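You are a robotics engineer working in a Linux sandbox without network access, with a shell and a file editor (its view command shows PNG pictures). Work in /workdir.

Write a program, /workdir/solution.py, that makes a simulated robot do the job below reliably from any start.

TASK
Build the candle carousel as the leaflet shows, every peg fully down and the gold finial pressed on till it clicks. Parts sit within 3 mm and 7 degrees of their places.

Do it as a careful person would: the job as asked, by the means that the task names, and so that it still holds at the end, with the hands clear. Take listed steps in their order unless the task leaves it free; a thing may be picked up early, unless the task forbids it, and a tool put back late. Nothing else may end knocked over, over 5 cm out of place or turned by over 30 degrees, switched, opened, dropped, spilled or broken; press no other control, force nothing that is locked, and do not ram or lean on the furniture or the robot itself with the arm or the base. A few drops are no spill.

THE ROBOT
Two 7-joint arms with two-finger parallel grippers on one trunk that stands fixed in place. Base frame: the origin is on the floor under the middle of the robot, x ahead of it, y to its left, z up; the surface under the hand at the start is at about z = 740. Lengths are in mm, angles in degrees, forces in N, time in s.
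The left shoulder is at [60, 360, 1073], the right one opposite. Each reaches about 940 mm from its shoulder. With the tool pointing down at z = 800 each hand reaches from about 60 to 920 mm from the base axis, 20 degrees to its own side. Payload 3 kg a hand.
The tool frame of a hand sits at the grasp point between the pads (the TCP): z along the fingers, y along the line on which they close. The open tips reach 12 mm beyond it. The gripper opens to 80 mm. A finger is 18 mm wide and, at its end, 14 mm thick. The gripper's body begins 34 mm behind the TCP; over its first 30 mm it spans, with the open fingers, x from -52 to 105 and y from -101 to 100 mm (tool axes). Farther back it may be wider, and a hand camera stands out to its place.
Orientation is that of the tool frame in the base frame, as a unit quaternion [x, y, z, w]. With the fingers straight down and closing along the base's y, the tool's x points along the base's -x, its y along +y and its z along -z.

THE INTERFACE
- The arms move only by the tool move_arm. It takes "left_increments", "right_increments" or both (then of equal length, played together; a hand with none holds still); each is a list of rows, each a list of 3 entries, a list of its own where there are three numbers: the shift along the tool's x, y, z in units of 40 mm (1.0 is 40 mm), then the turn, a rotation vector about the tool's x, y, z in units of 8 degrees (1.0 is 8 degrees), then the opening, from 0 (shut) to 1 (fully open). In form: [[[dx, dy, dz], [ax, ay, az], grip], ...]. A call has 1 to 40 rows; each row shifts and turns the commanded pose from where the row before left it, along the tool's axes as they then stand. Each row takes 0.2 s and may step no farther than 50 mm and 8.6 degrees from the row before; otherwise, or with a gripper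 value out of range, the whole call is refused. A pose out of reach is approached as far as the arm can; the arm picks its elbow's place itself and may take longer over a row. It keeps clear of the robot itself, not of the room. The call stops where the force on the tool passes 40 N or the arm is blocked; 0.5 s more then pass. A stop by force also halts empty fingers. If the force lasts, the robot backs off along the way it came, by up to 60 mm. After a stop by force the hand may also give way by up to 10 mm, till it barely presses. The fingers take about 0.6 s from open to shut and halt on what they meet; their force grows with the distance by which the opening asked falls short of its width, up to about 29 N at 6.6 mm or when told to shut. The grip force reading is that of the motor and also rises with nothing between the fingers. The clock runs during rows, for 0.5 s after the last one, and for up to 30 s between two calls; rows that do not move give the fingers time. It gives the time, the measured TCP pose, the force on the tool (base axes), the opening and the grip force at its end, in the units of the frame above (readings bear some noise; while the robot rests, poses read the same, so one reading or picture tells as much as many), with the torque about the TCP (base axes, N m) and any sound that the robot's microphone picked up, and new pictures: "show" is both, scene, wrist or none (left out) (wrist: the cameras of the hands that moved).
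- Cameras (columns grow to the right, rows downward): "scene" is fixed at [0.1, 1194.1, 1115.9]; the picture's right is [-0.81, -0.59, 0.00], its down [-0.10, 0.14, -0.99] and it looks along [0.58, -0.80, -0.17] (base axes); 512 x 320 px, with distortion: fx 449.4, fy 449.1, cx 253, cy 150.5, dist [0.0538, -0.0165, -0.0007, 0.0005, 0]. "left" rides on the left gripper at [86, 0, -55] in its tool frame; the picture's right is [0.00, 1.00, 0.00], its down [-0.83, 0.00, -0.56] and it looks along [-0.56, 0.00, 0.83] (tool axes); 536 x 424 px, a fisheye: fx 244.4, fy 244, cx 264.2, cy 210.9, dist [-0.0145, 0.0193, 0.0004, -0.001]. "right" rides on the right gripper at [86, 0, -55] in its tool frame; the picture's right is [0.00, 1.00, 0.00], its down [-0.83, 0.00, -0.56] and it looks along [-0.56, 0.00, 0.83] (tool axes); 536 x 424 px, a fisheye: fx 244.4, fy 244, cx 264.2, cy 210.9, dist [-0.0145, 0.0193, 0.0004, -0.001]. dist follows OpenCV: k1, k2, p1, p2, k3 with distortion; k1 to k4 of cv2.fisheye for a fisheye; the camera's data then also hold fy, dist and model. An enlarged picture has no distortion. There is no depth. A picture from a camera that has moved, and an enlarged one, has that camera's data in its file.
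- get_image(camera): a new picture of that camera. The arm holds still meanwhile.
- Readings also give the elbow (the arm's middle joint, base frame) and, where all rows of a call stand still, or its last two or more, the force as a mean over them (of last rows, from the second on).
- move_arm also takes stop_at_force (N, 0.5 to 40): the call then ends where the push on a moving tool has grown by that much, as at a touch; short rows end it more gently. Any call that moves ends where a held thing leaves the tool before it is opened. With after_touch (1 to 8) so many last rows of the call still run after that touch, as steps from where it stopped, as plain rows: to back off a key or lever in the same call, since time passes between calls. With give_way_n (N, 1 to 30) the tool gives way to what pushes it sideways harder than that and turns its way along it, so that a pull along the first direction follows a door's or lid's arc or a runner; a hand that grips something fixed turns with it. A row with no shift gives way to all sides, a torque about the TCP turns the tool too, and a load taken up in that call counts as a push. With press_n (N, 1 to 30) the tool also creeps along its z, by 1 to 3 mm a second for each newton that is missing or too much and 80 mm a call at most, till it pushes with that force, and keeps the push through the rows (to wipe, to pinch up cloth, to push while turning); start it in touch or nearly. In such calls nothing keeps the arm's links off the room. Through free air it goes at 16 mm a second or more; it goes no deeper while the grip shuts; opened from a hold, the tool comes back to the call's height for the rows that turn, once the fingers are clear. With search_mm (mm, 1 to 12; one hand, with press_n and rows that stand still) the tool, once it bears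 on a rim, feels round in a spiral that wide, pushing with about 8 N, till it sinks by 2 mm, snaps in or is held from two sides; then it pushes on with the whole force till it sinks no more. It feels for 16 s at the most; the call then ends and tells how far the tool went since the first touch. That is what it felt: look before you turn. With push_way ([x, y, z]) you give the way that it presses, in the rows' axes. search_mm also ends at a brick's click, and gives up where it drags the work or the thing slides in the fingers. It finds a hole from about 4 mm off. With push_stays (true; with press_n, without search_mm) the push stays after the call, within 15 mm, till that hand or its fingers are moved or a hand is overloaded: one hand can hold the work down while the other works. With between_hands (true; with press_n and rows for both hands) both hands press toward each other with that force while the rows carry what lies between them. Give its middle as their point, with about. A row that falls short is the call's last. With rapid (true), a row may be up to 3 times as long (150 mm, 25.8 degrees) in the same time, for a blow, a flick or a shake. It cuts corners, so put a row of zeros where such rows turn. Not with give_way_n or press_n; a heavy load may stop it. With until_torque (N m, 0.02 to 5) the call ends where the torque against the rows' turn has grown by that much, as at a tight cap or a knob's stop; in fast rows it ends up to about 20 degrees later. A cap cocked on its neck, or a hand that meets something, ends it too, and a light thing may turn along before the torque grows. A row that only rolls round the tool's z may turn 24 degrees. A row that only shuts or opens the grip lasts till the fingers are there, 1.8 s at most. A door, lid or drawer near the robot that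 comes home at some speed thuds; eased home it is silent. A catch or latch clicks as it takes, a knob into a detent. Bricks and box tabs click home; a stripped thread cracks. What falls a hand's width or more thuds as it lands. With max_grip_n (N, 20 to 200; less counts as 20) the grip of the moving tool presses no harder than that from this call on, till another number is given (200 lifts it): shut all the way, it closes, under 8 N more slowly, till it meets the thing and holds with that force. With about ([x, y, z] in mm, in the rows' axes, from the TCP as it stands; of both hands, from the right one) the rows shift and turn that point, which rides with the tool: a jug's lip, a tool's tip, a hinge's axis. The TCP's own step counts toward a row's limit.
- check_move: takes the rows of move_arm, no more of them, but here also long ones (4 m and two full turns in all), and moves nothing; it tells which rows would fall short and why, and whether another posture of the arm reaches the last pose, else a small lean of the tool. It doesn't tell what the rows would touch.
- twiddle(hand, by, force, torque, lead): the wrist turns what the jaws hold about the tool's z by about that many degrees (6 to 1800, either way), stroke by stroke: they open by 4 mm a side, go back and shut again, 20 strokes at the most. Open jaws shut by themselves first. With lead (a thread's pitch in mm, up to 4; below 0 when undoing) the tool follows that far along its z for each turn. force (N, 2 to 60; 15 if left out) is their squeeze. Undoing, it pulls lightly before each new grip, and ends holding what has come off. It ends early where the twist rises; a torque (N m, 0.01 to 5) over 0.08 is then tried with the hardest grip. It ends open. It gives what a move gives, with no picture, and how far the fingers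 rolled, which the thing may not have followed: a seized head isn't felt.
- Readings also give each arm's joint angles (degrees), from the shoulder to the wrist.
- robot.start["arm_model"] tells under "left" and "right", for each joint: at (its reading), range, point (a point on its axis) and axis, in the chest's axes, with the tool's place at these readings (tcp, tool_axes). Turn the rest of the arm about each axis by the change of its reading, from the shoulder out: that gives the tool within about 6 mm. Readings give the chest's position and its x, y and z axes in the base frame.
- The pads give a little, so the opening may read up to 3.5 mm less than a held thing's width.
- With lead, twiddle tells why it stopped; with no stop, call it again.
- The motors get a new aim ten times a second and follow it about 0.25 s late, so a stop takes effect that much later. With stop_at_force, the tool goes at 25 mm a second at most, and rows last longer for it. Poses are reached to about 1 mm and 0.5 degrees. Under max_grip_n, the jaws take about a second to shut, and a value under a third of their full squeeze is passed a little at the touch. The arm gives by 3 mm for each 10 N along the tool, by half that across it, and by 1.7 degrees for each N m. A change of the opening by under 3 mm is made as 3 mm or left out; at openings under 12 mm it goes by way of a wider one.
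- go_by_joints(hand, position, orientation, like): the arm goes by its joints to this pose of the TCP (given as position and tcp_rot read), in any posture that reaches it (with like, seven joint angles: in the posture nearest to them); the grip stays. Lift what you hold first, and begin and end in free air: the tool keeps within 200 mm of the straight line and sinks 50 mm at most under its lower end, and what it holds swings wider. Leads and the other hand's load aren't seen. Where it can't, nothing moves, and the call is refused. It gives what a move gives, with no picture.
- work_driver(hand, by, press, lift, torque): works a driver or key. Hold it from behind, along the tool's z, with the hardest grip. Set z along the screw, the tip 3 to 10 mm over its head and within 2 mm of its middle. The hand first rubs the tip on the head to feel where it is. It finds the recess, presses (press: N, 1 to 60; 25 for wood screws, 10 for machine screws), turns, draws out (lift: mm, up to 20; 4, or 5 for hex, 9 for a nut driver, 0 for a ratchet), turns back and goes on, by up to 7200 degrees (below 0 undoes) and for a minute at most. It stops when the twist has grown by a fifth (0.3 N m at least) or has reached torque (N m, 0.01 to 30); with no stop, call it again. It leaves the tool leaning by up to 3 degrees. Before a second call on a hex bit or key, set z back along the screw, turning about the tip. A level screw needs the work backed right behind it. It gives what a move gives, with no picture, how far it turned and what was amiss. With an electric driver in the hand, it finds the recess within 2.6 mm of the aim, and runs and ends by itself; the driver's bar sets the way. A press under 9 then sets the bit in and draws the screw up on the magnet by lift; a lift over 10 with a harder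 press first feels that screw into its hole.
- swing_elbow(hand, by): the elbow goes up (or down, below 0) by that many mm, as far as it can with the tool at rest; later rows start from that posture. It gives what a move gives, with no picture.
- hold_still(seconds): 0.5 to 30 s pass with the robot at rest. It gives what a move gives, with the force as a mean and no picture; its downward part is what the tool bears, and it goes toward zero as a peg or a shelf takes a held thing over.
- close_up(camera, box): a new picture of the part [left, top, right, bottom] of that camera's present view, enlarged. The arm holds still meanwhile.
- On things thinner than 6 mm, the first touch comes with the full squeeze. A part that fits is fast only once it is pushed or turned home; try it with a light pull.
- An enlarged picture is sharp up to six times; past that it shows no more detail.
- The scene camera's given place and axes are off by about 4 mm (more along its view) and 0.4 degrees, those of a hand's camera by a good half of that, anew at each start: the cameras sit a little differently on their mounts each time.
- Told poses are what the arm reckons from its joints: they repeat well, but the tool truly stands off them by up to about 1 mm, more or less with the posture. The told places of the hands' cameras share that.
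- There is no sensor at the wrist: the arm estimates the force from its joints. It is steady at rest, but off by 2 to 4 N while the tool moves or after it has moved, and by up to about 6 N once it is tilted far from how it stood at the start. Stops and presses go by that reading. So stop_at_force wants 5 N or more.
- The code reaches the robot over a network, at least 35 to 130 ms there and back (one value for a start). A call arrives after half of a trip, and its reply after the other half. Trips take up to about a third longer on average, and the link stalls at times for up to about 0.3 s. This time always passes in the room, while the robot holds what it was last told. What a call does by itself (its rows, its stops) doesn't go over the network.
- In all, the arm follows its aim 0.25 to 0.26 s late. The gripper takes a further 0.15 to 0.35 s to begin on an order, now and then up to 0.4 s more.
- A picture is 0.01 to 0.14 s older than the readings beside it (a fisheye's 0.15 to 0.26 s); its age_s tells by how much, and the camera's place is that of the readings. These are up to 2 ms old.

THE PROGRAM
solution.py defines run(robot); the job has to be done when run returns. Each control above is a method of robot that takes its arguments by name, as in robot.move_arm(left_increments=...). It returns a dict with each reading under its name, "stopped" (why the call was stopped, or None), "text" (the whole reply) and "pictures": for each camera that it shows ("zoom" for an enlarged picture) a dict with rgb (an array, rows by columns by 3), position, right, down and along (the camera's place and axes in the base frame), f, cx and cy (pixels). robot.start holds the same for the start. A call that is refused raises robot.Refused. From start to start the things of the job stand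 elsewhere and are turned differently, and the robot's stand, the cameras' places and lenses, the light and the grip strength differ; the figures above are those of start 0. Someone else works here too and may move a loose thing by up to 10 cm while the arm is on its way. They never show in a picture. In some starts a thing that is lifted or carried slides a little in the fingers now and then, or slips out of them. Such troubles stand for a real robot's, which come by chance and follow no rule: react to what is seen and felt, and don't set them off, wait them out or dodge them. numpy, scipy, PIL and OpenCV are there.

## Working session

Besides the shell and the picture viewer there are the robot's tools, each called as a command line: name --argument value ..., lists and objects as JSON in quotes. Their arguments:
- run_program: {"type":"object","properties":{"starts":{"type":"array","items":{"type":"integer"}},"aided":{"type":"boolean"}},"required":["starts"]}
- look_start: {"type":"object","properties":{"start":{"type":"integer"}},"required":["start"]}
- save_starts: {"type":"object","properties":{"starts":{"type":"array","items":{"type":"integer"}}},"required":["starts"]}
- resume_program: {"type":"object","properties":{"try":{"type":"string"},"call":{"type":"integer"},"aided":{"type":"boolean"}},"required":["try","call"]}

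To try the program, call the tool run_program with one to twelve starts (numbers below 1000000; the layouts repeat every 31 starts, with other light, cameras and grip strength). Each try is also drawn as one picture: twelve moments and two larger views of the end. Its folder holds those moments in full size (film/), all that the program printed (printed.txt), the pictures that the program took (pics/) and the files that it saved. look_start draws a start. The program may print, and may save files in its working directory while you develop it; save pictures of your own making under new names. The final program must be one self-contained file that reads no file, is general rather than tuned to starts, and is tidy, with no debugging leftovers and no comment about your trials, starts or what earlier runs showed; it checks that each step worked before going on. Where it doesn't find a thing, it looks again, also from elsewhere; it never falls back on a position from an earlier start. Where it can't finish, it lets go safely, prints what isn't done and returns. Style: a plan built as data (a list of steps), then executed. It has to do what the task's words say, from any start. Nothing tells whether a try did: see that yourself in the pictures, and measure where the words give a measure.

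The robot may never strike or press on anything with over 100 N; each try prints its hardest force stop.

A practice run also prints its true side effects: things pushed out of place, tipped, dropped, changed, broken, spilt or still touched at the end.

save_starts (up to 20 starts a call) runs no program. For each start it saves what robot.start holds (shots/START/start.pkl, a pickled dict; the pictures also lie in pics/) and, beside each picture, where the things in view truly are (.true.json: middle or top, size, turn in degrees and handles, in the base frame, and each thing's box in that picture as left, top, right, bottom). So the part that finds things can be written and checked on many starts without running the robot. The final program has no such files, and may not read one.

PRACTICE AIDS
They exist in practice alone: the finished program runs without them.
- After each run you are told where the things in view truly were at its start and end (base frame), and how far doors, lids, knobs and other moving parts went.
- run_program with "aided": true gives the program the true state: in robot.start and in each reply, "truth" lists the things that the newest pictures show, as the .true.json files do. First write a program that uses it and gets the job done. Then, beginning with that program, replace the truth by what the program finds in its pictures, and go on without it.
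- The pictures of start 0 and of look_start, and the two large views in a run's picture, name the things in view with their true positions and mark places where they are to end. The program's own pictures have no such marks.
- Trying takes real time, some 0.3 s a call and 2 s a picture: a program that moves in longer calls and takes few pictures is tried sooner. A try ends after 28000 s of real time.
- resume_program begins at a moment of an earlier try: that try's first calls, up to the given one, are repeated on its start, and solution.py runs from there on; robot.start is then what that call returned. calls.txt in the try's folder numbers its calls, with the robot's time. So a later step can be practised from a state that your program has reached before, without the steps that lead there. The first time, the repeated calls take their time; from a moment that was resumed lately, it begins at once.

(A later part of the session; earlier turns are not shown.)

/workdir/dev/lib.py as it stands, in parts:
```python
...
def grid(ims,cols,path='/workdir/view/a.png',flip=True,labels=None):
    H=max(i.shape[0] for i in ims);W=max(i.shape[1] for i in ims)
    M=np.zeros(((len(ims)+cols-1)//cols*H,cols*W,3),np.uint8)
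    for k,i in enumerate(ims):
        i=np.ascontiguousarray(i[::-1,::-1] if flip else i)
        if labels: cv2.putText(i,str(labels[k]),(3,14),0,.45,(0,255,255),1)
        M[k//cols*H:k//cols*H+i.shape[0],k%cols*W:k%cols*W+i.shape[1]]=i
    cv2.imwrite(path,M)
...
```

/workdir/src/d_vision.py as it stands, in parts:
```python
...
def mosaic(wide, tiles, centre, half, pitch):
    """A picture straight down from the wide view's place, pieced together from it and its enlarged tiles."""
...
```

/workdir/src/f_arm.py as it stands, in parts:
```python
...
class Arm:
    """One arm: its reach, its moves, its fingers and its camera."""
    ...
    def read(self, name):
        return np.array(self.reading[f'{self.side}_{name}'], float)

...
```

run_program --starts '[2,6,10,11,13,18,19,21,23,27,28,29]' --aided true

```text
start 2: the program ran to its end; ended at 32 s after 47 calls; force stops 0; side effects: none; picture: runs/011_start2/film.png
truly, at the start (base frame, mm): carousel plinth middle [761.0, 140.0, 756.0], turned -179.0 degrees; carousel turntable middle [920.0, 492.0, 807.0], turned -88.0 degrees; carousel snowman middle [588.0, 552.0, 770.0], turned -170.0 degrees; carousel snowman middle [704.0, 402.0, 762.0], turned -100.0 degrees; carousel snowman middle [628.0, 327.0, 778.0], turned 151.0 degrees; carousel pillar middle [630.0, 540.0, 801.0], turned -90.0 degrees; carousel pillar middle [685.0, 540.0, 801.0], turned -90.0 degrees; carousel pillar middle [740.0, 540.0, 801.0], turned -90.0 degrees; carousel canopy middle [767.0, 398.0, 760.0], turned -90.0 degrees; vane hub middle [859.0, -253.0, 764.0], turned -114.0 degrees; carousel vane middle [594.0, -74.0, 763.0], turned -91.0 degrees; carousel vane middle [644.0, -75.0, 763.0],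 turned -91.0 degrees; carousel vane middle [644.0, -249.0, 758.0], turned -22.0 degrees; carousel vane middle [717.0, -33.0, 750.0], turned -97.0 degrees; carousel vane middle [794.0, -77.0, 763.0], turned -91.0 degrees; carousel vane middle [844.0, -78.0, 763.0], turned -91.0 degrees
truly, at the end (base frame, mm): carousel plinth middle [761.0, 140.0, 756.0], turned -179.0 degrees; carousel turntable middle [920.0, 492.0, 807.0], turned -88.0 degrees; carousel snowman middle [588.0, 552.0, 770.0], turned -170.0 degrees; carousel snowman middle [704.0, 402.0, 762.0], turned -100.0 degrees; carousel snowman middle [628.0, 327.0, 778.0], turned 151.0 degrees; carousel pillar middle [630.0, 540.0, 801.0], turned -90.0 degrees; carousel pillar middle [685.0, 540.0, 801.0], turned -90.0 degrees; carousel pillar middle [740.0, 540.0, 801.0], turned -90.0 degrees; carousel canopy middle [767.0, 398.0, 760.0], turned -90.0 degrees; vane hub middle [859.0, -253.0, 764.0], turned -114.0 degrees; carousel vane middle [594.0, -74.0, 763.0], turned -91.0 degrees; carousel vane middle [644.0, -75.0, 763.0], turned -91.0 degrees; carousel vane middle [644.0, -249.0, 758.0], turned -22.0 degrees; carousel vane middle [717.0, -33.0, 750.0], turned -97.0 degrees; carousel vane middle [794.0, -77.0, 763.0], turned -91.0 degrees; carousel vane middle [844.0, -78.0, 763.0], turned -91.0 degrees
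right  True [668.  82. -16.] [14.  33.7  3.  70.  -0.3 81.2 16.6] [ 737. -160. 1065.    0.    5.   -0.    0.]
plinth  True [644.  72.  18.] [12.8 28.7  7.2 79.4 -3.3 72.4 20.1] [ 726.  140. 1064.    0.   -0.    0.   -0.]
left  True [647.  79.  -7.] [-7.1 28.2 -0.5 78.5 -0.4 78.3 -7.8] [ 737.  450. 1065.    0.    5.   -0.    0.]

start 6: the program ran to its end; ended at 29 s after 47 calls; force stops 0; side effects: none; picture: runs/011_start6/film.png
truly, at the start (base frame, mm): carousel plinth middle [690.0, 68.0, 756.0], turned -82.0 degrees; carousel turntable middle [794.0, 419.0, 818.0], turned 3.0 degrees; carousel snowman middle [496.0, 261.0, 778.0], turned -163.0 degrees; carousel snowman middle [692.0, 457.0, 778.0], turned -165.0 degrees; carousel snowman middle [487.0, 444.0, 770.0], turned -46.0 degrees; carousel pillar middle [530.0, 440.0, 801.0], turned -90.0 degrees; carousel pillar middle [585.0, 440.0, 801.0], turned -90.0 degrees; carousel pillar middle [640.0, 440.0, 801.0], turned -90.0 degrees; carousel canopy middle [667.0, 298.0, 760.0], turned -90.0 degrees; vane hub middle [740.0, -333.0, 764.0], turned -67.0 degrees; carousel vane middle [521.0, -402.0, 750.0], turned -110.0 degrees; carousel vane middle [482.0, -205.0, 749.0], turned 164.0 degrees; carousel vane middle [568.0, -124.0, 753.0], turned 88.0 degrees; carousel vane middle [643.0, -185.0, 763.0], turned -84.0 degrees; carousel vane middle [692.0, -180.0, 763.0], turned -84.0 degrees; carousel vane middle [742.0, -174.0, 763.0], turned -84.0 degrees
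truly, at the end (base frame, mm): carousel plinth middle [690.0, 68.0, 756.0], turned -82.0 degrees; carousel turntable middle [794.0, 419.0, 818.0], turned 3.0 degrees; carousel snowman middle [496.0, 261.0, 778.0], turned -163.0 degrees; carousel snowman middle [692.0, 457.0, 778.0], turned -165.0 degrees; carousel snowman middle [487.0, 444.0, 770.0], turned -46.0 degrees; carousel pillar middle [530.0, 440.0, 801.0], turned -90.0 degrees; carousel pillar middle [585.0, 440.0, 801.0], turned -90.0 degrees; carousel pillar middle [640.0, 440.0, 801.0], turned -90.0 degrees; carousel canopy middle [667.0, 298.0, 760.0], turned -90.0 degrees; vane hub middle [740.0, -333.0, 764.0], turned -67.0 degrees; carousel vane middle [521.0, -402.0, 750.0], turned -110.0 degrees; carousel vane middle [482.0, -205.0, 749.0], turned 164.0 degrees; carousel vane middle [568.0, -124.0, 753.0], turned 88.0 degrees; carousel vane middle [643.0, -185.0, 763.0], turned -84.0 degrees; carousel vane middle [692.0, -180.0, 763.0], turned -84.0 degrees; carousel vane middle [742.0, -174.0, 763.0], turned -84.0 degrees
right  True [648.  89. -10.] [ 9.1 28.1  1.8 78.2  2.1 88.5 10.8] [ 693. -232. 1062.    0.   15.   -0.    0.]
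plinth  True [649.  78.  24.] [16.4 29.4 10.9 77.5 -2.9 78.2 26.8] [ 682.   68. 1065.    0.    5.   -0.   -0.]
left  True [637.  88.   1.] [-1.8 25.2  3.4 82.8 -1.1 86.8  1.3] [ 693.  350. 1062.    0.   15.   -0.    0.]

start 10: the program ran to its end; ended at 34 s after 47 calls; force stops 0; side effects: none; picture: runs/011_start10/film.png
truly, at the start (base frame, mm): carousel plinth middle [632.0, 19.0, 756.0], turned 138.0 degrees; carousel turntable middle [757.0, 457.0, 807.0], turned -178.0 degrees; carousel snowman middle [773.0, 275.0, 778.0], turned 24.0 degrees; carousel snowman middle [562.0, 269.0, 778.0], turned 109.0 degrees; carousel snowman middle [791.0, 227.0, 778.0], turned 93.0 degrees; carousel pillar middle [530.0, 390.0, 801.0], turned -90.0 degrees; carousel pillar middle [585.0, 390.0, 801.0], turned -90.0 degrees; carousel pillar middle [640.0, 390.0, 801.0], turned -90.0 degrees; carousel canopy middle [667.0, 248.0, 760.0], turned -90.0 degrees; vane hub middle [767.0, -391.0, 764.0], turned 116.0 degrees; carousel vane middle [507.0, -261.0, 763.0], turned -81.0 degrees; carousel vane middle [556.0, -254.0, 763.0], turned -81.0 degrees; carousel vane middle [522.0, -453.0, 750.0], turned 166.0 degrees; carousel vane middle [618.0, -190.0, 750.0], turned 90.0 degrees; carousel vane middle [705.0, -232.0, 763.0], turned -81.0 degrees; carousel vane middle [754.0, -224.0, 763.0], turned -81.0 degrees
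truly, at the end (base frame, mm): carousel plinth middle [632.0, 19.0, 756.0], turned 138.0 degrees; carousel turntable middle [757.0, 457.0, 807.0], turned -178.0 degrees; carousel snowman middle [773.0, 275.0, 778.0], turned 24.0 degrees; carousel snowman middle [562.0, 269.0, 778.0], turned 109.0 degrees; carousel snowman middle [791.0, 227.0, 778.0], turned 93.0 degrees; carousel pillar middle [530.0, 390.0, 801.0], turned -90.0 degrees; carousel pillar middle [585.0, 390.0, 801.0], turned -90.0 degrees; carousel pillar middle [640.0, 390.0, 801.0], turned -90.0 degrees; carousel canopy middle [667.0, 248.0, 760.0], turned -90.0 degrees; vane hub middle [767.0, -391.0, 764.0], turned 116.0 degrees; carousel vane middle [507.0, -261.0, 763.0], turned -81.0 degrees; carousel vane middle [556.0, -254.0, 763.0], turned -81.0 degrees; carousel vane middle [522.0, -453.0, 750.0], turned 166.0 degrees; carousel vane middle [618.0, -190.0, 750.0], turned 90.0 degrees; carousel vane middle [705.0, -232.0, 763.0], turned -81.0 degrees; carousel vane middle [754.0, -224.0, 763.0], turned -81.0 degrees
right  True [642.  88.  -6.] [ 6.2 26.5  0.5 80.7  1.6 87.8  6.3] [ 693. -281. 1062.    0.   15.   -0.    0.]
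plinth  True [662.  85.  28.] [21.7 31.7  9.5 73.3  0.1 83.9 30.5] [ 652.   19. 1065.    0.   10.   -0.    0.]
left  True [640.  88.   5.] [ 3.3 26.1  2.2 81.2  0.5 87.7  5.3] [ 693.  300. 1062.    0.   15.   -0.    0.]

start 11: the program ran to its end; ended at 31 s after 47 calls; force stops 0; side effects: none; picture: runs/011_start11/film.png
truly, at the start (base frame, mm): carousel plinth middle [778.0, -1.0, 756.0], turned 161.0 degrees; carousel turntable middle [890.0, 364.0, 810.0], turned -19.0 degrees; carousel snowman middle [730.0, 334.0, 759.0], turned -38.0 degrees; carousel snowman middle [843.0, 242.0, 778.0], turned -124.0 degrees; carousel snowman middle [703.0, 400.0, 778.0], turned -179.0 degrees; carousel pillar middle [597.0, 365.0, 801.0], turned -90.0 degrees; carousel pillar middle [652.0, 365.0, 801.0], turned -90.0 degrees; carousel pillar middle [707.0, 364.0, 801.0], turned -90.0 degrees; carousel canopy middle [733.0, 222.0, 760.0], turned -90.0 degrees; vane hub middle [837.0, -417.0, 764.0], turned -74.0 degrees; carousel vane middle [582.0, -277.0, 754.0], turned 92.0 degrees; carousel vane middle [656.0, -254.0, 763.0], turned -94.0 degrees; carousel vane middle [706.0, -258.0, 763.0], turned -94.0 degrees; carousel vane middle [607.0, -448.0, 749.0], turned -19.0 degrees; carousel vane middle [805.0, -266.0, 763.0], turned -94.0 degrees; carousel vane middle [855.0, -270.0, 763.0], turned -94.0 degrees
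truly, at the end (base frame, mm): carousel plinth middle [778.0, -1.0, 756.0], turned 161.0 degrees; carousel turntable middle [890.0, 364.0, 810.0], turned -19.0 degrees; carousel snowman middle [730.0, 334.0, 759.0], turned -38.0 degrees; carousel snowman middle [843.0, 242.0, 778.0], turned -124.0 degrees; carousel snowman middle [703.0, 400.0, 778.0], turned -179.0 degrees; carousel pillar middle [597.0, 365.0, 801.0], turned -90.0 degrees; carousel pillar middle [652.0, 365.0, 801.0], turned -90.0 degrees; carousel pillar middle [707.0, 364.0, 801.0], turned -90.0 degrees; carousel canopy middle [733.0, 222.0, 760.0], turned -90.0 degrees; vane hub middle [837.0, -417.0, 764.0], turned -74.0 degrees; carousel vane middle [582.0, -277.0, 754.0], turned 92.0 degrees; carousel vane middle [656.0, -254.0, 763.0], turned -94.0 degrees; carousel vane middle [706.0, -258.0, 763.0], turned -94.0 degrees; carousel vane middle [607.0, -448.0, 749.0], turned -19.0 degrees; carousel vane middle [805.0, -266.0, 763.0], turned -94.0 degrees; carousel vane middle [855.0, -270.0, 763.0], turned -94.0 degrees
right  True [657.  86.  -5.] [ 2.9 30.8  2.6 74.  -0.3 85.6  5.1] [ 731. -301. 1065.    0.   10.   -0.   -0.]
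plinth  True [671.  71.  30.] [24.3 36.7  7.5 68.3 -7.6 71.5 32.7] [ 7.150e+02 -1.000e+00  1.059e+03  0.000e+00 -5.000e+00  0.000e+00
  0.000e+00]
left  True [660.  86.   7.] [ 4.2 31.2  3.8 73.5 -0.5 85.5  7.4] [ 731.  274. 1065.    0.   10.   -0.   -0.]

start 13: the program ran to its end; ended at 28 s after 47 calls; force stops 0; side effects: none; picture: runs/011_start13/film.png
truly, at the start (base frame, mm): carousel plinth middle [730.0, -70.0, 756.0], turned 32.0 degrees; carousel turntable middle [865.0, 348.0, 818.0], turned -143.0 degrees; carousel snowman middle [665.0, 296.0, 778.0], turned -174.0 degrees; carousel snowman middle [682.0, 140.0, 778.0], turned -167.0 degrees; carousel snowman middle [587.0, 123.0, 770.0], turned 118.0 degrees; carousel pillar middle [638.0, 335.0, 801.0], turned -90.0 degrees; carousel pillar middle [693.0, 334.0, 801.0], turned -90.0 degrees; carousel pillar middle [748.0, 334.0, 801.0], turned -90.0 degrees; carousel canopy middle [774.0, 192.0, 760.0], turned -90.0 degrees; vane hub middle [800.0, -501.0, 763.0], turned -42.0 degrees; carousel vane middle [613.0, -304.0, 763.0], turned -89.0 degrees; carousel vane middle [679.0, -504.0, 750.0], turned -143.0 degrees; carousel vane middle [713.0, -303.0, 763.0], turned -89.0 degrees; carousel vane middle [763.0, -302.0, 763.0], turned -89.0 degrees; carousel vane middle [813.0, -301.0, 763.0], turned -89.0 degrees; carousel vane middle [897.0, -344.0, 750.0], turned 56.0 degrees
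truly, at the end (base frame, mm): carousel plinth middle [730.0, -70.0, 756.0], turned 32.0 degrees; carousel turntable middle [865.0, 348.0, 818.0], turned -143.0 degrees; carousel snowman middle [665.0, 296.0, 778.0], turned -174.0 degrees; carousel snowman middle [682.0, 140.0, 778.0], turned -167.0 degrees; carousel snowman middle [587.0, 123.0, 770.0], turned 118.0 degrees; carousel pillar middle [638.0, 335.0, 801.0], turned -90.0 degrees; carousel pillar middle [693.0, 334.0, 801.0], turned -90.0 degrees; carousel pillar middle [748.0, 334.0, 801.0], turned -90.0 degrees; carousel canopy middle [774.0, 192.0, 760.0], turned -90.0 degrees; vane hub middle [800.0, -501.0, 763.0], turned -42.0 degrees; carousel vane middle [613.0, -304.0, 763.0], turned -89.0 degrees; carousel vane middle [679.0, -504.0, 750.0], turned -143.0 degrees; carousel vane middle [713.0, -303.0, 763.0], turned -89.0 degrees; carousel vane middle [763.0, -302.0, 763.0], turned -89.0 degrees; carousel vane middle [813.0, -301.0, 763.0], turned -89.0 degrees; carousel vane middle [897.0, -344.0, 750.0], turned 56.0 degrees
right  True [648.  79.   1.] [-0.9 29.   0.  77.5  0.2 78.9 -1.3] [ 744. -370. 1065.    0.    5.   -0.    0.]
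plinth  True [668.  71.  37.] [30.2 36.1  8.4 69.3 -8.1 71.2 39.6] [ 667.  -70. 1059.    0.   -5.    0.    0.]
left  True [657.  80.   9.] [ 6.8 30.7  3.5 74.9 -0.7 79.1  9.7] [ 744.  244. 1065.    0.    5.   -0.   -0.]

start 18: the program ran to its end; ended at 36 s after 47 calls; force stops 0; side effects: none; picture: runs/011_start18/film.png
truly, at the start (base frame, mm): carousel plinth middle [689.0, 0.0, 756.0], turned 7.0 degrees; carousel turntable middle [873.0, 443.0, 807.0], turned 94.0 degrees; carousel snowman middle [559.0, 302.0, 751.0], turned -73.0 degrees; carousel snowman middle [668.0, 237.0, 778.0], turned -28.0 degrees; carousel snowman middle [608.0, 177.0, 778.0], turned 34.0 degrees; carousel pillar middle [626.0, 370.0, 801.0], turned -88.0 degrees; carousel pillar middle [681.0, 372.0, 801.0], turned -88.0 degrees; carousel pillar middle [736.0, 373.0, 801.0], turned -88.0 degrees; carousel canopy middle [767.0, 232.0, 760.0], turned -88.0 degrees; vane hub middle [869.0, -330.0, 764.0], turned 113.0 degrees; carousel vane middle [588.0, -228.0, 750.0], turned 130.0 degrees; carousel vane middle [667.0, -235.0, 763.0], turned -87.0 degrees; carousel vane middle [717.0, -232.0, 763.0], turned -87.0 degrees; carousel vane middle [766.0, -230.0, 763.0], turned -87.0 degrees; carousel vane middle [816.0, -227.0, 763.0], turned -87.0 degrees; carousel vane middle [861.0, -442.0, 750.0], turned -178.0 degrees
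truly, at the end (base frame, mm): carousel plinth middle [689.0, 0.0, 756.0], turned 7.0 degrees; carousel turntable middle [873.0, 443.0, 807.0], turned 94.0 degrees; carousel snowman middle [559.0, 302.0, 751.0], turned -73.0 degrees; carousel snowman middle [668.0, 237.0, 778.0], turned -28.0 degrees; carousel snowman middle [608.0, 177.0, 778.0], turned 34.0 degrees; carousel pillar middle [626.0, 370.0, 801.0], turned -88.0 degrees; carousel pillar middle [681.0, 372.0, 801.0], turned -88.0 degrees; carousel pillar middle [736.0, 373.0, 801.0], turned -88.0 degrees; carousel canopy middle [767.0, 232.0, 760.0], turned -88.0 degrees; vane hub middle [869.0, -330.0, 764.0], turned 113.0 degrees; carousel vane middle [588.0, -228.0, 750.0], turned 130.0 degrees; carousel vane middle [667.0, -235.0, 763.0], turned -87.0 degrees; carousel vane middle [717.0, -232.0, 763.0], turned -87.0 degrees; carousel vane middle [766.0, -230.0, 763.0], turned -87.0 degrees; carousel vane middle [816.0, -227.0, 763.0], turned -87.0 degrees; carousel vane middle [861.0, -442.0, 750.0], turned -178.0 degrees
right  True [644.  78.  -5.] [ 4.1 27.5  1.3 79.7 -0.4 77.7  5.3] [ 737. -300. 1065.    0.    5.   -0.   -0.]
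plinth  True [638.  72.  31.] [26.9 27.3  5.5 81.5 -2.7 71.6 32.9] [ 654.    0. 1064.    0.   -0.    0.    0.]
left  True [646.  78.   6.] [ 7.  27.6 -1.2 79.6  1.3 77.5  5.7] [ 737.  284. 1065.    0.    5.   -0.    0.]

start 19: the program ran to its end; ended at 29 s after 47 calls; force stops 0; side effects: none; picture: runs/011_start19/film.png
truly, at the start (base frame, mm): carousel plinth middle [781.0, 73.0, 756.0], turned 99.0 degrees; carousel turntable middle [835.0, 450.0, 818.0], turned 47.0 degrees; carousel snowman middle [597.0, 256.0, 778.0], turned -47.0 degrees; carousel snowman middle [647.0, 411.0, 764.0], turned 0.0 degrees; carousel snowman middle [587.0, 347.0, 770.0], turned -29.0 degrees; carousel pillar middle [630.0, 440.0, 801.0], turned -89.0 degrees; carousel pillar middle [685.0, 440.0, 801.0], turned -90.0 degrees; carousel pillar middle [740.0, 440.0, 801.0], turned -90.0 degrees; carousel canopy middle [767.0, 298.0, 760.0], turned -90.0 degrees; vane hub middle [840.0, -266.0, 764.0], turned 90.0 degrees; carousel vane middle [603.0, -140.0, 763.0], turned -95.0 degrees; carousel vane middle [653.0, -145.0, 763.0], turned -95.0 degrees; carousel vane middle [703.0, -149.0, 763.0], turned -95.0 degrees; carousel vane middle [752.0, -154.0, 763.0], turned -95.0 degrees; carousel vane middle [802.0, -159.0, 763.0], turned -95.0 degrees; carousel vane middle [852.0, -163.0, 763.0], turned -95.0 degrees
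truly, at the end (base frame, mm): carousel plinth middle [781.0, 73.0, 756.0], turned 99.0 degrees; carousel turntable middle [835.0, 450.0, 818.0], turned 47.0 degrees; carousel snowman middle [597.0, 256.0, 778.0], turned -47.0 degrees; carousel snowman middle [647.0, 411.0, 764.0], turned 0.0 degrees; carousel snowman middle [587.0, 347.0, 770.0], turned -29.0 degrees; carousel pillar middle [630.0, 440.0, 801.0], turned -89.0 degrees; carousel pillar middle [685.0, 440.0, 801.0], turned -90.0 degrees; carousel pillar middle [740.0, 440.0, 801.0], turned -90.0 degrees; carousel canopy middle [767.0, 298.0, 760.0], turned -90.0 degrees; vane hub middle [840.0, -266.0, 764.0], turned 90.0 degrees; carousel vane middle [603.0, -140.0, 763.0], turned -95.0 degrees; carousel vane middle [653.0, -145.0, 763.0], turned -95.0 degrees; carousel vane middle [703.0, -149.0, 763.0], turned -95.0 degrees; carousel vane middle [752.0, -154.0, 763.0], turned -95.0 degrees; carousel vane middle [802.0, -159.0, 763.0], turned -95.0 degrees; carousel vane middle [852.0, -163.0, 763.0], turned -95.0 degrees
right  True [653.  79. -11.] [ 8.  30.1  3.8 75.9 -0.9 79.4 11.9] [ 737. -227. 1065.    0.    5.   -0.    0.]
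plinth  True [642.  66.  25.] [17.4 29.3  8.6 80.4 -6.8 66.7 26.9] [ 718.   73. 1059.    0.   -5.    0.   -0.]
left  True [642.  78.   1.] [-1.3 26.9  2.7 80.7 -1.1 77.4  1.4] [ 737.  350. 1065.    0.    5.   -0.   -0.]

start 21: the program ran to its end; ended at 32 s after 47 calls; force stops 0; side effects: none; picture: runs/011_start21/film.png
truly, at the start (base frame, mm): carousel plinth middle [782.0, -10.0, 756.0], turned -51.0 degrees; carousel turntable middle [940.0, 413.0, 810.0], turned -157.0 degrees; carousel snowman middle [826.0, 381.0, 759.0], turned -178.0 degrees; carousel snowman middle [651.0, 225.0, 778.0], turned 59.0 degrees; carousel snowman middle [847.0, 368.0, 778.0], turned 35.0 degrees; carousel pillar middle [687.0, 376.0, 801.0], turned -92.0 degrees; carousel pillar middle [742.0, 374.0, 801.0], turned -92.0 degrees; carousel pillar middle [796.0, 372.0, 801.0], turned -92.0 degrees; carousel canopy middle [819.0, 229.0, 760.0], turned -92.0 degrees; vane hub middle [906.0, -361.0, 764.0], turned 165.0 degrees; carousel vane middle [636.0, -291.0, 753.0], turned -126.0 degrees; carousel vane middle [720.0, -249.0, 762.0], turned -90.0 degrees; carousel vane middle [681.0, -441.0, 750.0], turned -147.0 degrees; carousel vane middle [771.0, -452.0, 750.0], turned -86.0 degrees; carousel vane middle [870.0, -249.0, 763.0], turned -90.0 degrees; carousel vane middle [920.0, -249.0, 763.0], turned -90.0 degrees
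truly, at the end (base frame, mm): carousel plinth middle [782.0, -10.0, 756.0], turned -51.0 degrees; carousel turntable middle [940.0, 413.0, 810.0], turned -157.0 degrees; carousel snowman middle [826.0, 381.0, 759.0], turned -178.0 degrees; carousel snowman middle [651.0, 225.0, 778.0], turned 59.0 degrees; carousel snowman middle [847.0, 368.0, 778.0], turned 35.0 degrees; carousel pillar middle [687.0, 376.0, 801.0], turned -92.0 degrees; carousel pillar middle [742.0, 374.0, 801.0], turned -92.0 degrees; carousel pillar middle [796.0, 372.0, 801.0], turned -92.0 degrees; carousel canopy middle [819.0, 229.0, 760.0], turned -92.0 degrees; vane hub middle [906.0, -361.0, 764.0], turned 165.0 degrees; carousel vane middle [636.0, -291.0, 753.0], turned -126.0 degrees; carousel vane middle [720.0, -249.0, 762.0], turned -90.0 degrees; carousel vane middle [681.0, -441.0, 750.0], turned -147.0 degrees; carousel vane middle [771.0, -452.0, 750.0], turned -86.0 degrees; carousel vane middle [870.0, -249.0, 763.0], turned -90.0 degrees; carousel vane middle [920.0, -249.0, 763.0], turned -90.0 degrees
right  True [646.  73.  -4.] [-19.   32.6  31.4  78.3 -16.8  74.   13. ] [ 762. -310. 1064.    0.   -0.    0.    0.]
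plinth  True [639.  61.  34.] [ 25.6  30.1   7.6  81.1 -10.3  61.   36.4] [ 693.  -10. 1053.    0.  -10.    0.   -0.]
left  True [649.  73.   6.] [ 4.2 29.1  3.  78.6 -1.7 71.9  7.1] [ 762.  281. 1064.    0.   -0.    0.    0.]

start 23: the program ran to its end; ended at 32 s after 47 calls; force stops 0; side effects: none; picture: runs/011_start23/film.png
truly, at the start (base frame, mm): carousel plinth middle [729.0, -34.0, 756.0], turned 20.0 degrees; carousel turntable middle [804.0, 375.0, 818.0], turned 103.0 degrees; carousel snowman middle [585.0, 273.0, 778.0], turned -179.0 degrees; carousel snowman middle [680.0, 407.0, 778.0], turned 128.0 degrees; carousel snowman middle [585.0, 234.0, 778.0], turned 96.0 degrees; carousel pillar middle [619.0, 371.0, 801.0], turned -91.0 degrees; carousel pillar middle [674.0, 370.0, 801.0], turned -91.0 degrees; carousel pillar middle [729.0, 368.0, 801.0], turned -91.0 degrees; carousel canopy middle [753.0, 226.0, 760.0], turned -91.0 degrees; vane hub middle [884.0, -393.0, 763.0], turned 12.0 degrees; carousel vane middle [555.0, -255.0, 751.0], turned 65.0 degrees; carousel vane middle [656.0, -247.0, 763.0], turned -92.0 degrees; carousel vane middle [683.0, -445.0, 750.0], turned -38.0 degrees; carousel vane middle [756.0, -250.0, 763.0], turned -92.0 degrees; carousel vane middle [806.0, -251.0, 763.0], turned -92.0 degrees; carousel vane middle [856.0, -253.0, 763.0], turned -92.0 degrees
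truly, at the end (base frame, mm): carousel plinth middle [729.0, -34.0, 756.0], turned 20.0 degrees; carousel turntable middle [804.0, 375.0, 818.0], turned 103.0 degrees; carousel snowman middle [585.0, 273.0, 778.0], turned -179.0 degrees; carousel snowman middle [680.0, 407.0, 778.0], turned 128.0 degrees; carousel snowman middle [585.0, 234.0, 778.0], turned 96.0 degrees; carousel pillar middle [619.0, 371.0, 801.0], turned -91.0 degrees; carousel pillar middle [674.0, 370.0, 801.0], turned -91.0 degrees; carousel pillar middle [729.0, 368.0, 801.0], turned -91.0 degrees; carousel canopy middle [753.0, 226.0, 760.0], turned -91.0 degrees; vane hub middle [884.0, -393.0, 763.0], turned 12.0 degrees; carousel vane middle [555.0, -255.0, 751.0], turned 65.0 degrees; carousel vane middle [656.0, -247.0, 763.0], turned -92.0 degrees; carousel vane middle [683.0, -445.0, 750.0], turned -38.0 degrees; carousel vane middle [756.0, -250.0, 763.0], turned -92.0 degrees; carousel vane middle [806.0, -251.0, 763.0], turned -92.0 degrees; carousel vane middle [856.0, -253.0, 763.0], turned -92.0 degrees
right  True [629.  76.  -2.] [-24.7  28.2  34.3  84.3 -14.9  77.5  10.4] [ 723. -334. 1065.    0.    5.   -0.    0.]
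plinth  True [648.  68.  35.] [26.5 30.8  9.5 77.8 -8.5 68.1 37.7] [ 666.  -34. 1059.    0.   -5.    0.   -0.]
left  True [633.  77.   7.] [ 4.  25.1  3.5 83.9 -0.4 75.9  7.1] [ 723.  278. 1065.    0.    5.   -0.    0.]

start 27: the program ran to its end; ended at 30 s after 47 calls; force stops 0; side effects: none; picture: runs/011_start27/film.png
truly, at the start (base frame, mm): carousel plinth middle [690.0, 51.0, 756.0], turned 171.0 degrees; carousel turntable middle [738.0, 469.0, 818.0], turned -95.0 degrees; carousel snowman middle [488.0, 488.0, 770.0], turned -104.0 degrees; carousel snowman middle [593.0, 347.0, 765.0], turned -92.0 degrees; carousel snowman middle [508.0, 246.0, 778.0], turned 149.0 degrees; carousel pillar middle [531.0, 428.0, 801.0], turned -88.0 degrees; carousel pillar middle [586.0, 430.0, 801.0], turned -88.0 degrees; carousel pillar middle [641.0, 432.0, 801.0], turned -88.0 degrees; carousel canopy middle [673.0, 291.0, 760.0], turned -88.0 degrees; vane hub middle [726.0, -375.0, 764.0], turned -81.0 degrees; carousel vane middle [532.0, -132.0, 750.0], turned -85.0 degrees; carousel vane middle [588.0, -393.0, 750.0], turned 23.0 degrees; carousel vane middle [606.0, -235.0, 758.0], turned -77.0 degrees; carousel vane middle [661.0, -200.0, 763.0], turned -90.0 degrees; carousel vane middle [711.0, -200.0, 763.0], turned -90.0 degrees; carousel vane middle [761.0, -200.0, 763.0], turned -90.0 degrees
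truly, at the end (base frame, mm): carousel plinth middle [690.0, 51.0, 756.0], turned 171.0 degrees; carousel turntable middle [738.0, 469.0, 818.0], turned -95.0 degrees; carousel snowman middle [488.0, 488.0, 770.0], turned -104.0 degrees; carousel snowman middle [593.0, 347.0, 765.0], turned -92.0 degrees; carousel snowman middle [508.0, 246.0, 778.0], turned 149.0 degrees; carousel pillar middle [531.0, 428.0, 801.0], turned -88.0 degrees; carousel pillar middle [586.0, 430.0, 801.0], turned -88.0 degrees; carousel pillar middle [641.0, 432.0, 801.0], turned -88.0 degrees; carousel canopy middle [673.0, 291.0, 760.0], turned -88.0 degrees; vane hub middle [726.0, -375.0, 764.0], turned -81.0 degrees; carousel vane middle [532.0, -132.0, 750.0], turned -85.0 degrees; carousel vane middle [588.0, -393.0, 750.0], turned 23.0 degrees; carousel vane middle [606.0, -235.0, 758.0], turned -77.0 degrees; carousel vane middle [661.0, -200.0, 763.0], turned -90.0 degrees; carousel vane middle [711.0, -200.0, 763.0], turned -90.0 degrees; carousel vane middle [761.0, -200.0, 763.0], turned -90.0 degrees
right  True [651.  90.  -9.] [ 5.5 29.1  4.7 76.7  0.5 89.2  9.9] [ 699. -249. 1062.    0.   15.   -0.    0.]
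plinth  True [657.  79.  25.] [18.9 30.8  9.4 75.1 -2.4 78.9 27.9] [ 682.   51. 1065.    0.    5.   -0.    0.]
left  True [643.  89.   1.] [-0.2 27.   2.1 79.7 -0.7 88.2  1.7] [ 699.  343. 1062.    0.   15.   -0.   -0.]

start 28: the program ran to its end; ended at 32 s after 47 calls; force stops 0; side effects: none; picture: runs/011_start28/film.png
truly, at the start (base frame, mm): carousel plinth middle [749.0, 18.0, 756.0], turned 164.0 degrees; carousel turntable middle [942.0, 450.0, 818.0], turned 77.0 degrees; carousel snowman middle [646.0, 229.0, 778.0], turned -80.0 degrees; carousel snowman middle [720.0, 276.0, 778.0], turned -116.0 degrees; carousel snowman middle [657.0, 378.0, 778.0], turned -106.0 degrees; carousel pillar middle [686.0, 438.0, 801.0], turned -93.0 degrees; carousel pillar middle [741.0, 436.0, 801.0], turned -93.0 degrees; carousel pillar middle [796.0, 433.0, 801.0], turned -93.0 degrees; carousel canopy middle [817.0, 290.0, 760.0], turned -93.0 degrees; vane hub middle [938.0, -357.0, 764.0], turned 1.0 degrees; carousel vane middle [670.0, -199.0, 763.0], turned -90.0 degrees; carousel vane middle [720.0, -199.0, 763.0], turned -90.0 degrees; carousel vane middle [770.0, -199.0, 763.0], turned -90.0 degrees; carousel vane middle [820.0, -199.0, 763.0], turned -90.0 degrees; carousel vane middle [870.0, -199.0, 763.0], turned -90.0 degrees; carousel vane middle [920.0, -199.0, 763.0], turned -90.0 degrees
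truly, at the end (base frame, mm): carousel plinth middle [749.0, 18.0, 756.0], turned 164.0 degrees; carousel turntable middle [942.0, 450.0, 818.0], turned 77.0 degrees; carousel snowman middle [646.0, 229.0, 778.0], turned -80.0 degrees; carousel snowman middle [720.0, 276.0, 778.0], turned -116.0 degrees; carousel snowman middle [657.0, 378.0, 778.0], turned -106.0 degrees; carousel pillar middle [686.0, 438.0, 801.0], turned -93.0 degrees; carousel pillar middle [741.0, 436.0, 801.0], turned -93.0 degrees; carousel pillar middle [796.0, 433.0, 801.0], turned -93.0 degrees; carousel canopy middle [817.0, 290.0, 760.0], turned -93.0 degrees; vane hub middle [938.0, -357.0, 764.0], turned 1.0 degrees; carousel vane middle [670.0, -199.0, 763.0], turned -90.0 degrees; carousel vane middle [720.0, -199.0, 763.0], turned -90.0 degrees; carousel vane middle [770.0, -199.0, 763.0], turned -90.0 degrees; carousel vane middle [820.0, -199.0, 763.0], turned -90.0 degrees; carousel vane middle [870.0, -199.0, 763.0], turned -90.0 degrees; carousel vane middle [920.0, -199.0, 763.0], turned -90.0 degrees
right  True [647.  73.  -6.] [ 4.5 29.4  2.4 78.1 -1.1 73.   6.8] [ 760. -282. 1064.    0.   -0.    0.    0.]
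plinth  True [638.  66.  30.] [21.7 28.5  9.7 81.7 -8.1 66.4 33.3] [ 686.   18. 1059.    0.   -5.    0.    0.]
left  True [643.  72.   1.] [-1.  28.3  3.  80.  -0.9 71.5  1.5] [ 760.  342. 1064.    0.   -0.    0.    0.]

start 29: the program ran to its end; ended at 34 s after 47 calls; force stops 0; side effects: none; picture: runs/011_start29/film.png
truly, at the start (base frame, mm): carousel plinth middle [725.0, 158.0, 756.0], turned 163.0 degrees; carousel turntable middle [832.0, 577.0, 818.0], turned 7.0 degrees; carousel snowman middle [566.0, 496.0, 751.0], turned -89.0 degrees; carousel snowman middle [602.0, 430.0, 778.0], turned -173.0 degrees; carousel snowman middle [564.0, 383.0, 751.0], turned 78.0 degrees; carousel pillar middle [637.0, 555.0, 801.0], turned -93.0 degrees; carousel pillar middle [692.0, 552.0, 801.0], turned -93.0 degrees; carousel pillar middle [747.0, 549.0, 801.0], turned -93.0 degrees; carousel canopy middle [766.0, 406.0, 760.0], turned -93.0 degrees; vane hub middle [867.0, -303.0, 762.0], turned 75.0 degrees; carousel vane middle [620.0, -99.0, 763.0], turned -90.0 degrees; carousel vane middle [670.0, -99.0, 763.0], turned -90.0 degrees; carousel vane middle [720.0, -99.0, 763.0], turned -90.0 degrees; carousel vane middle [770.0, -99.0, 763.0], turned -90.0 degrees; carousel vane middle [820.0, -99.0, 763.0], turned -90.0 degrees; carousel vane middle [870.0, -99.0, 763.0], turned -90.0 degrees
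truly, at the end (base frame, mm): carousel plinth middle [725.0, 158.0, 756.0], turned 163.0 degrees; carousel turntable middle [832.0, 577.0, 818.0], turned 7.0 degrees; carousel snowman middle [566.0, 496.0, 751.0], turned -89.0 degrees; carousel snowman middle [602.0, 430.0, 778.0], turned -173.0 degrees; carousel snowman middle [564.0, 383.0, 751.0], turned 78.0 degrees; carousel pillar middle [637.0, 555.0, 801.0], turned -93.0 degrees; carousel pillar middle [692.0, 552.0, 801.0], turned -93.0 degrees; carousel pillar middle [747.0, 549.0, 801.0], turned -93.0 degrees; carousel canopy middle [766.0, 406.0, 760.0], turned -93.0 degrees; vane hub middle [867.0, -303.0, 762.0], turned 75.0 degrees; carousel vane middle [620.0, -99.0, 763.0], turned -90.0 degrees; carousel vane middle [670.0, -99.0, 763.0], turned -90.0 degrees; carousel vane middle [720.0, -99.0, 763.0], turned -90.0 degrees; carousel vane middle [770.0, -99.0, 763.0], turned -90.0 degrees; carousel vane middle [820.0, -99.0, 763.0], turned -90.0 degrees; carousel vane middle [870.0, -99.0, 763.0], turned -90.0 degrees
right  True [628.  70. -19.] [19.7 25.1 -1.4 84.9  0.5 70.5 17.9] [ 709. -142. 1064.    0.   -0.    0.   -0.]
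plinth  True [651.  79.  16.] [-11.5  35.   39.6  76.4 -19.6  81.   27.8] [ 717.  158. 1065.    0.    5.   -0.   -0.]
left  True [647.  79.  -8.] [-34.2  33.   36.1  77.9 -19.4  79.9   2.2] [ 736.  458. 1065.    0.    5.   -0.    0.]
```

```bash
cd /workdir; cat > dev/data.py <<'E'
exec(open('/workdir/dev/lib.py').read())
STARTS=[2,6,10,11,13,18,19,21,23,27,28,29]
def arm_of(s,side):
    class R: start=pickle.load(open(f'/workdir/shots/{s}/start.pkl','rb'))
    return Arm(R,side)
def scan_of(s): return pickle.load(open(f'/workdir/runs/011_start{s}/scan.pkl','rb'))
def seen(a,pic,w):
    a.reading=dict(a.reading); a.reading[a.side+'_width']=w; return a.seen(pic)
def truth_of(s):
    out={}
    for c in ('scene','left','right'):
        for t in json.load(open(f'/workdir/shots/{s}/pics/000_{c}.true.json'))['things']: out[t['name'],tuple(t['centre'])]=t
    return list(out.values())
def sheets_of(s,mounts=None,pitch=.6):
    d=scan_of(s); out={}; A={k:arm_of(s,k) for k in ('left','right')}
    for k,a in A.items():
        if mounts: a.mount=mounts[s,k]
        out['over',k]=mosaic(seen(a,*d[k,'over']),[],np.array([700,a.sign*150,748.]),450,1.5)
    for n in ('left','right','plinth'):
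        c,raw,tiles,w,k=d[n]; a=A[k]
        out[n]=mosaic(seen(a,raw,w),[seen(a,t,w) for t in tiles],c,250 if n!='plinth' else 150,pitch)
    return out
def bgr(v,g=.8): return (255*np.clip(v.rgb[...,::-1]/255,0,1)**g).astype(np.uint8)
E
cat > /tmp/v.py <<'E'
exec(open('dev/data.py').read())
L=[];R=[];O=[]
for s in STARTS:
    t=time.time(); sh=sheets_of(s)
    f=lambda v,n:cv2.rotate(cv2.resize(bgr(v),(n,n),interpolation=cv2.INTER_AREA),cv2.ROTATE_90_COUNTERCLOCKWISE)
    L.append(f(sh['left'],450));R.append(f(sh['right'],450));O+=[f(sh['over','left'],300),f(sh['over','right'],300)]
print(time.time()-t)
grid(L,4,'view/a.png',False,STARTS);grid(R,4,'view/b.png',False,STARTS);grid(O,6,'view/c.png',False)
E
python3 /tmp/v.py
```

```text
1.2603168487548828
```

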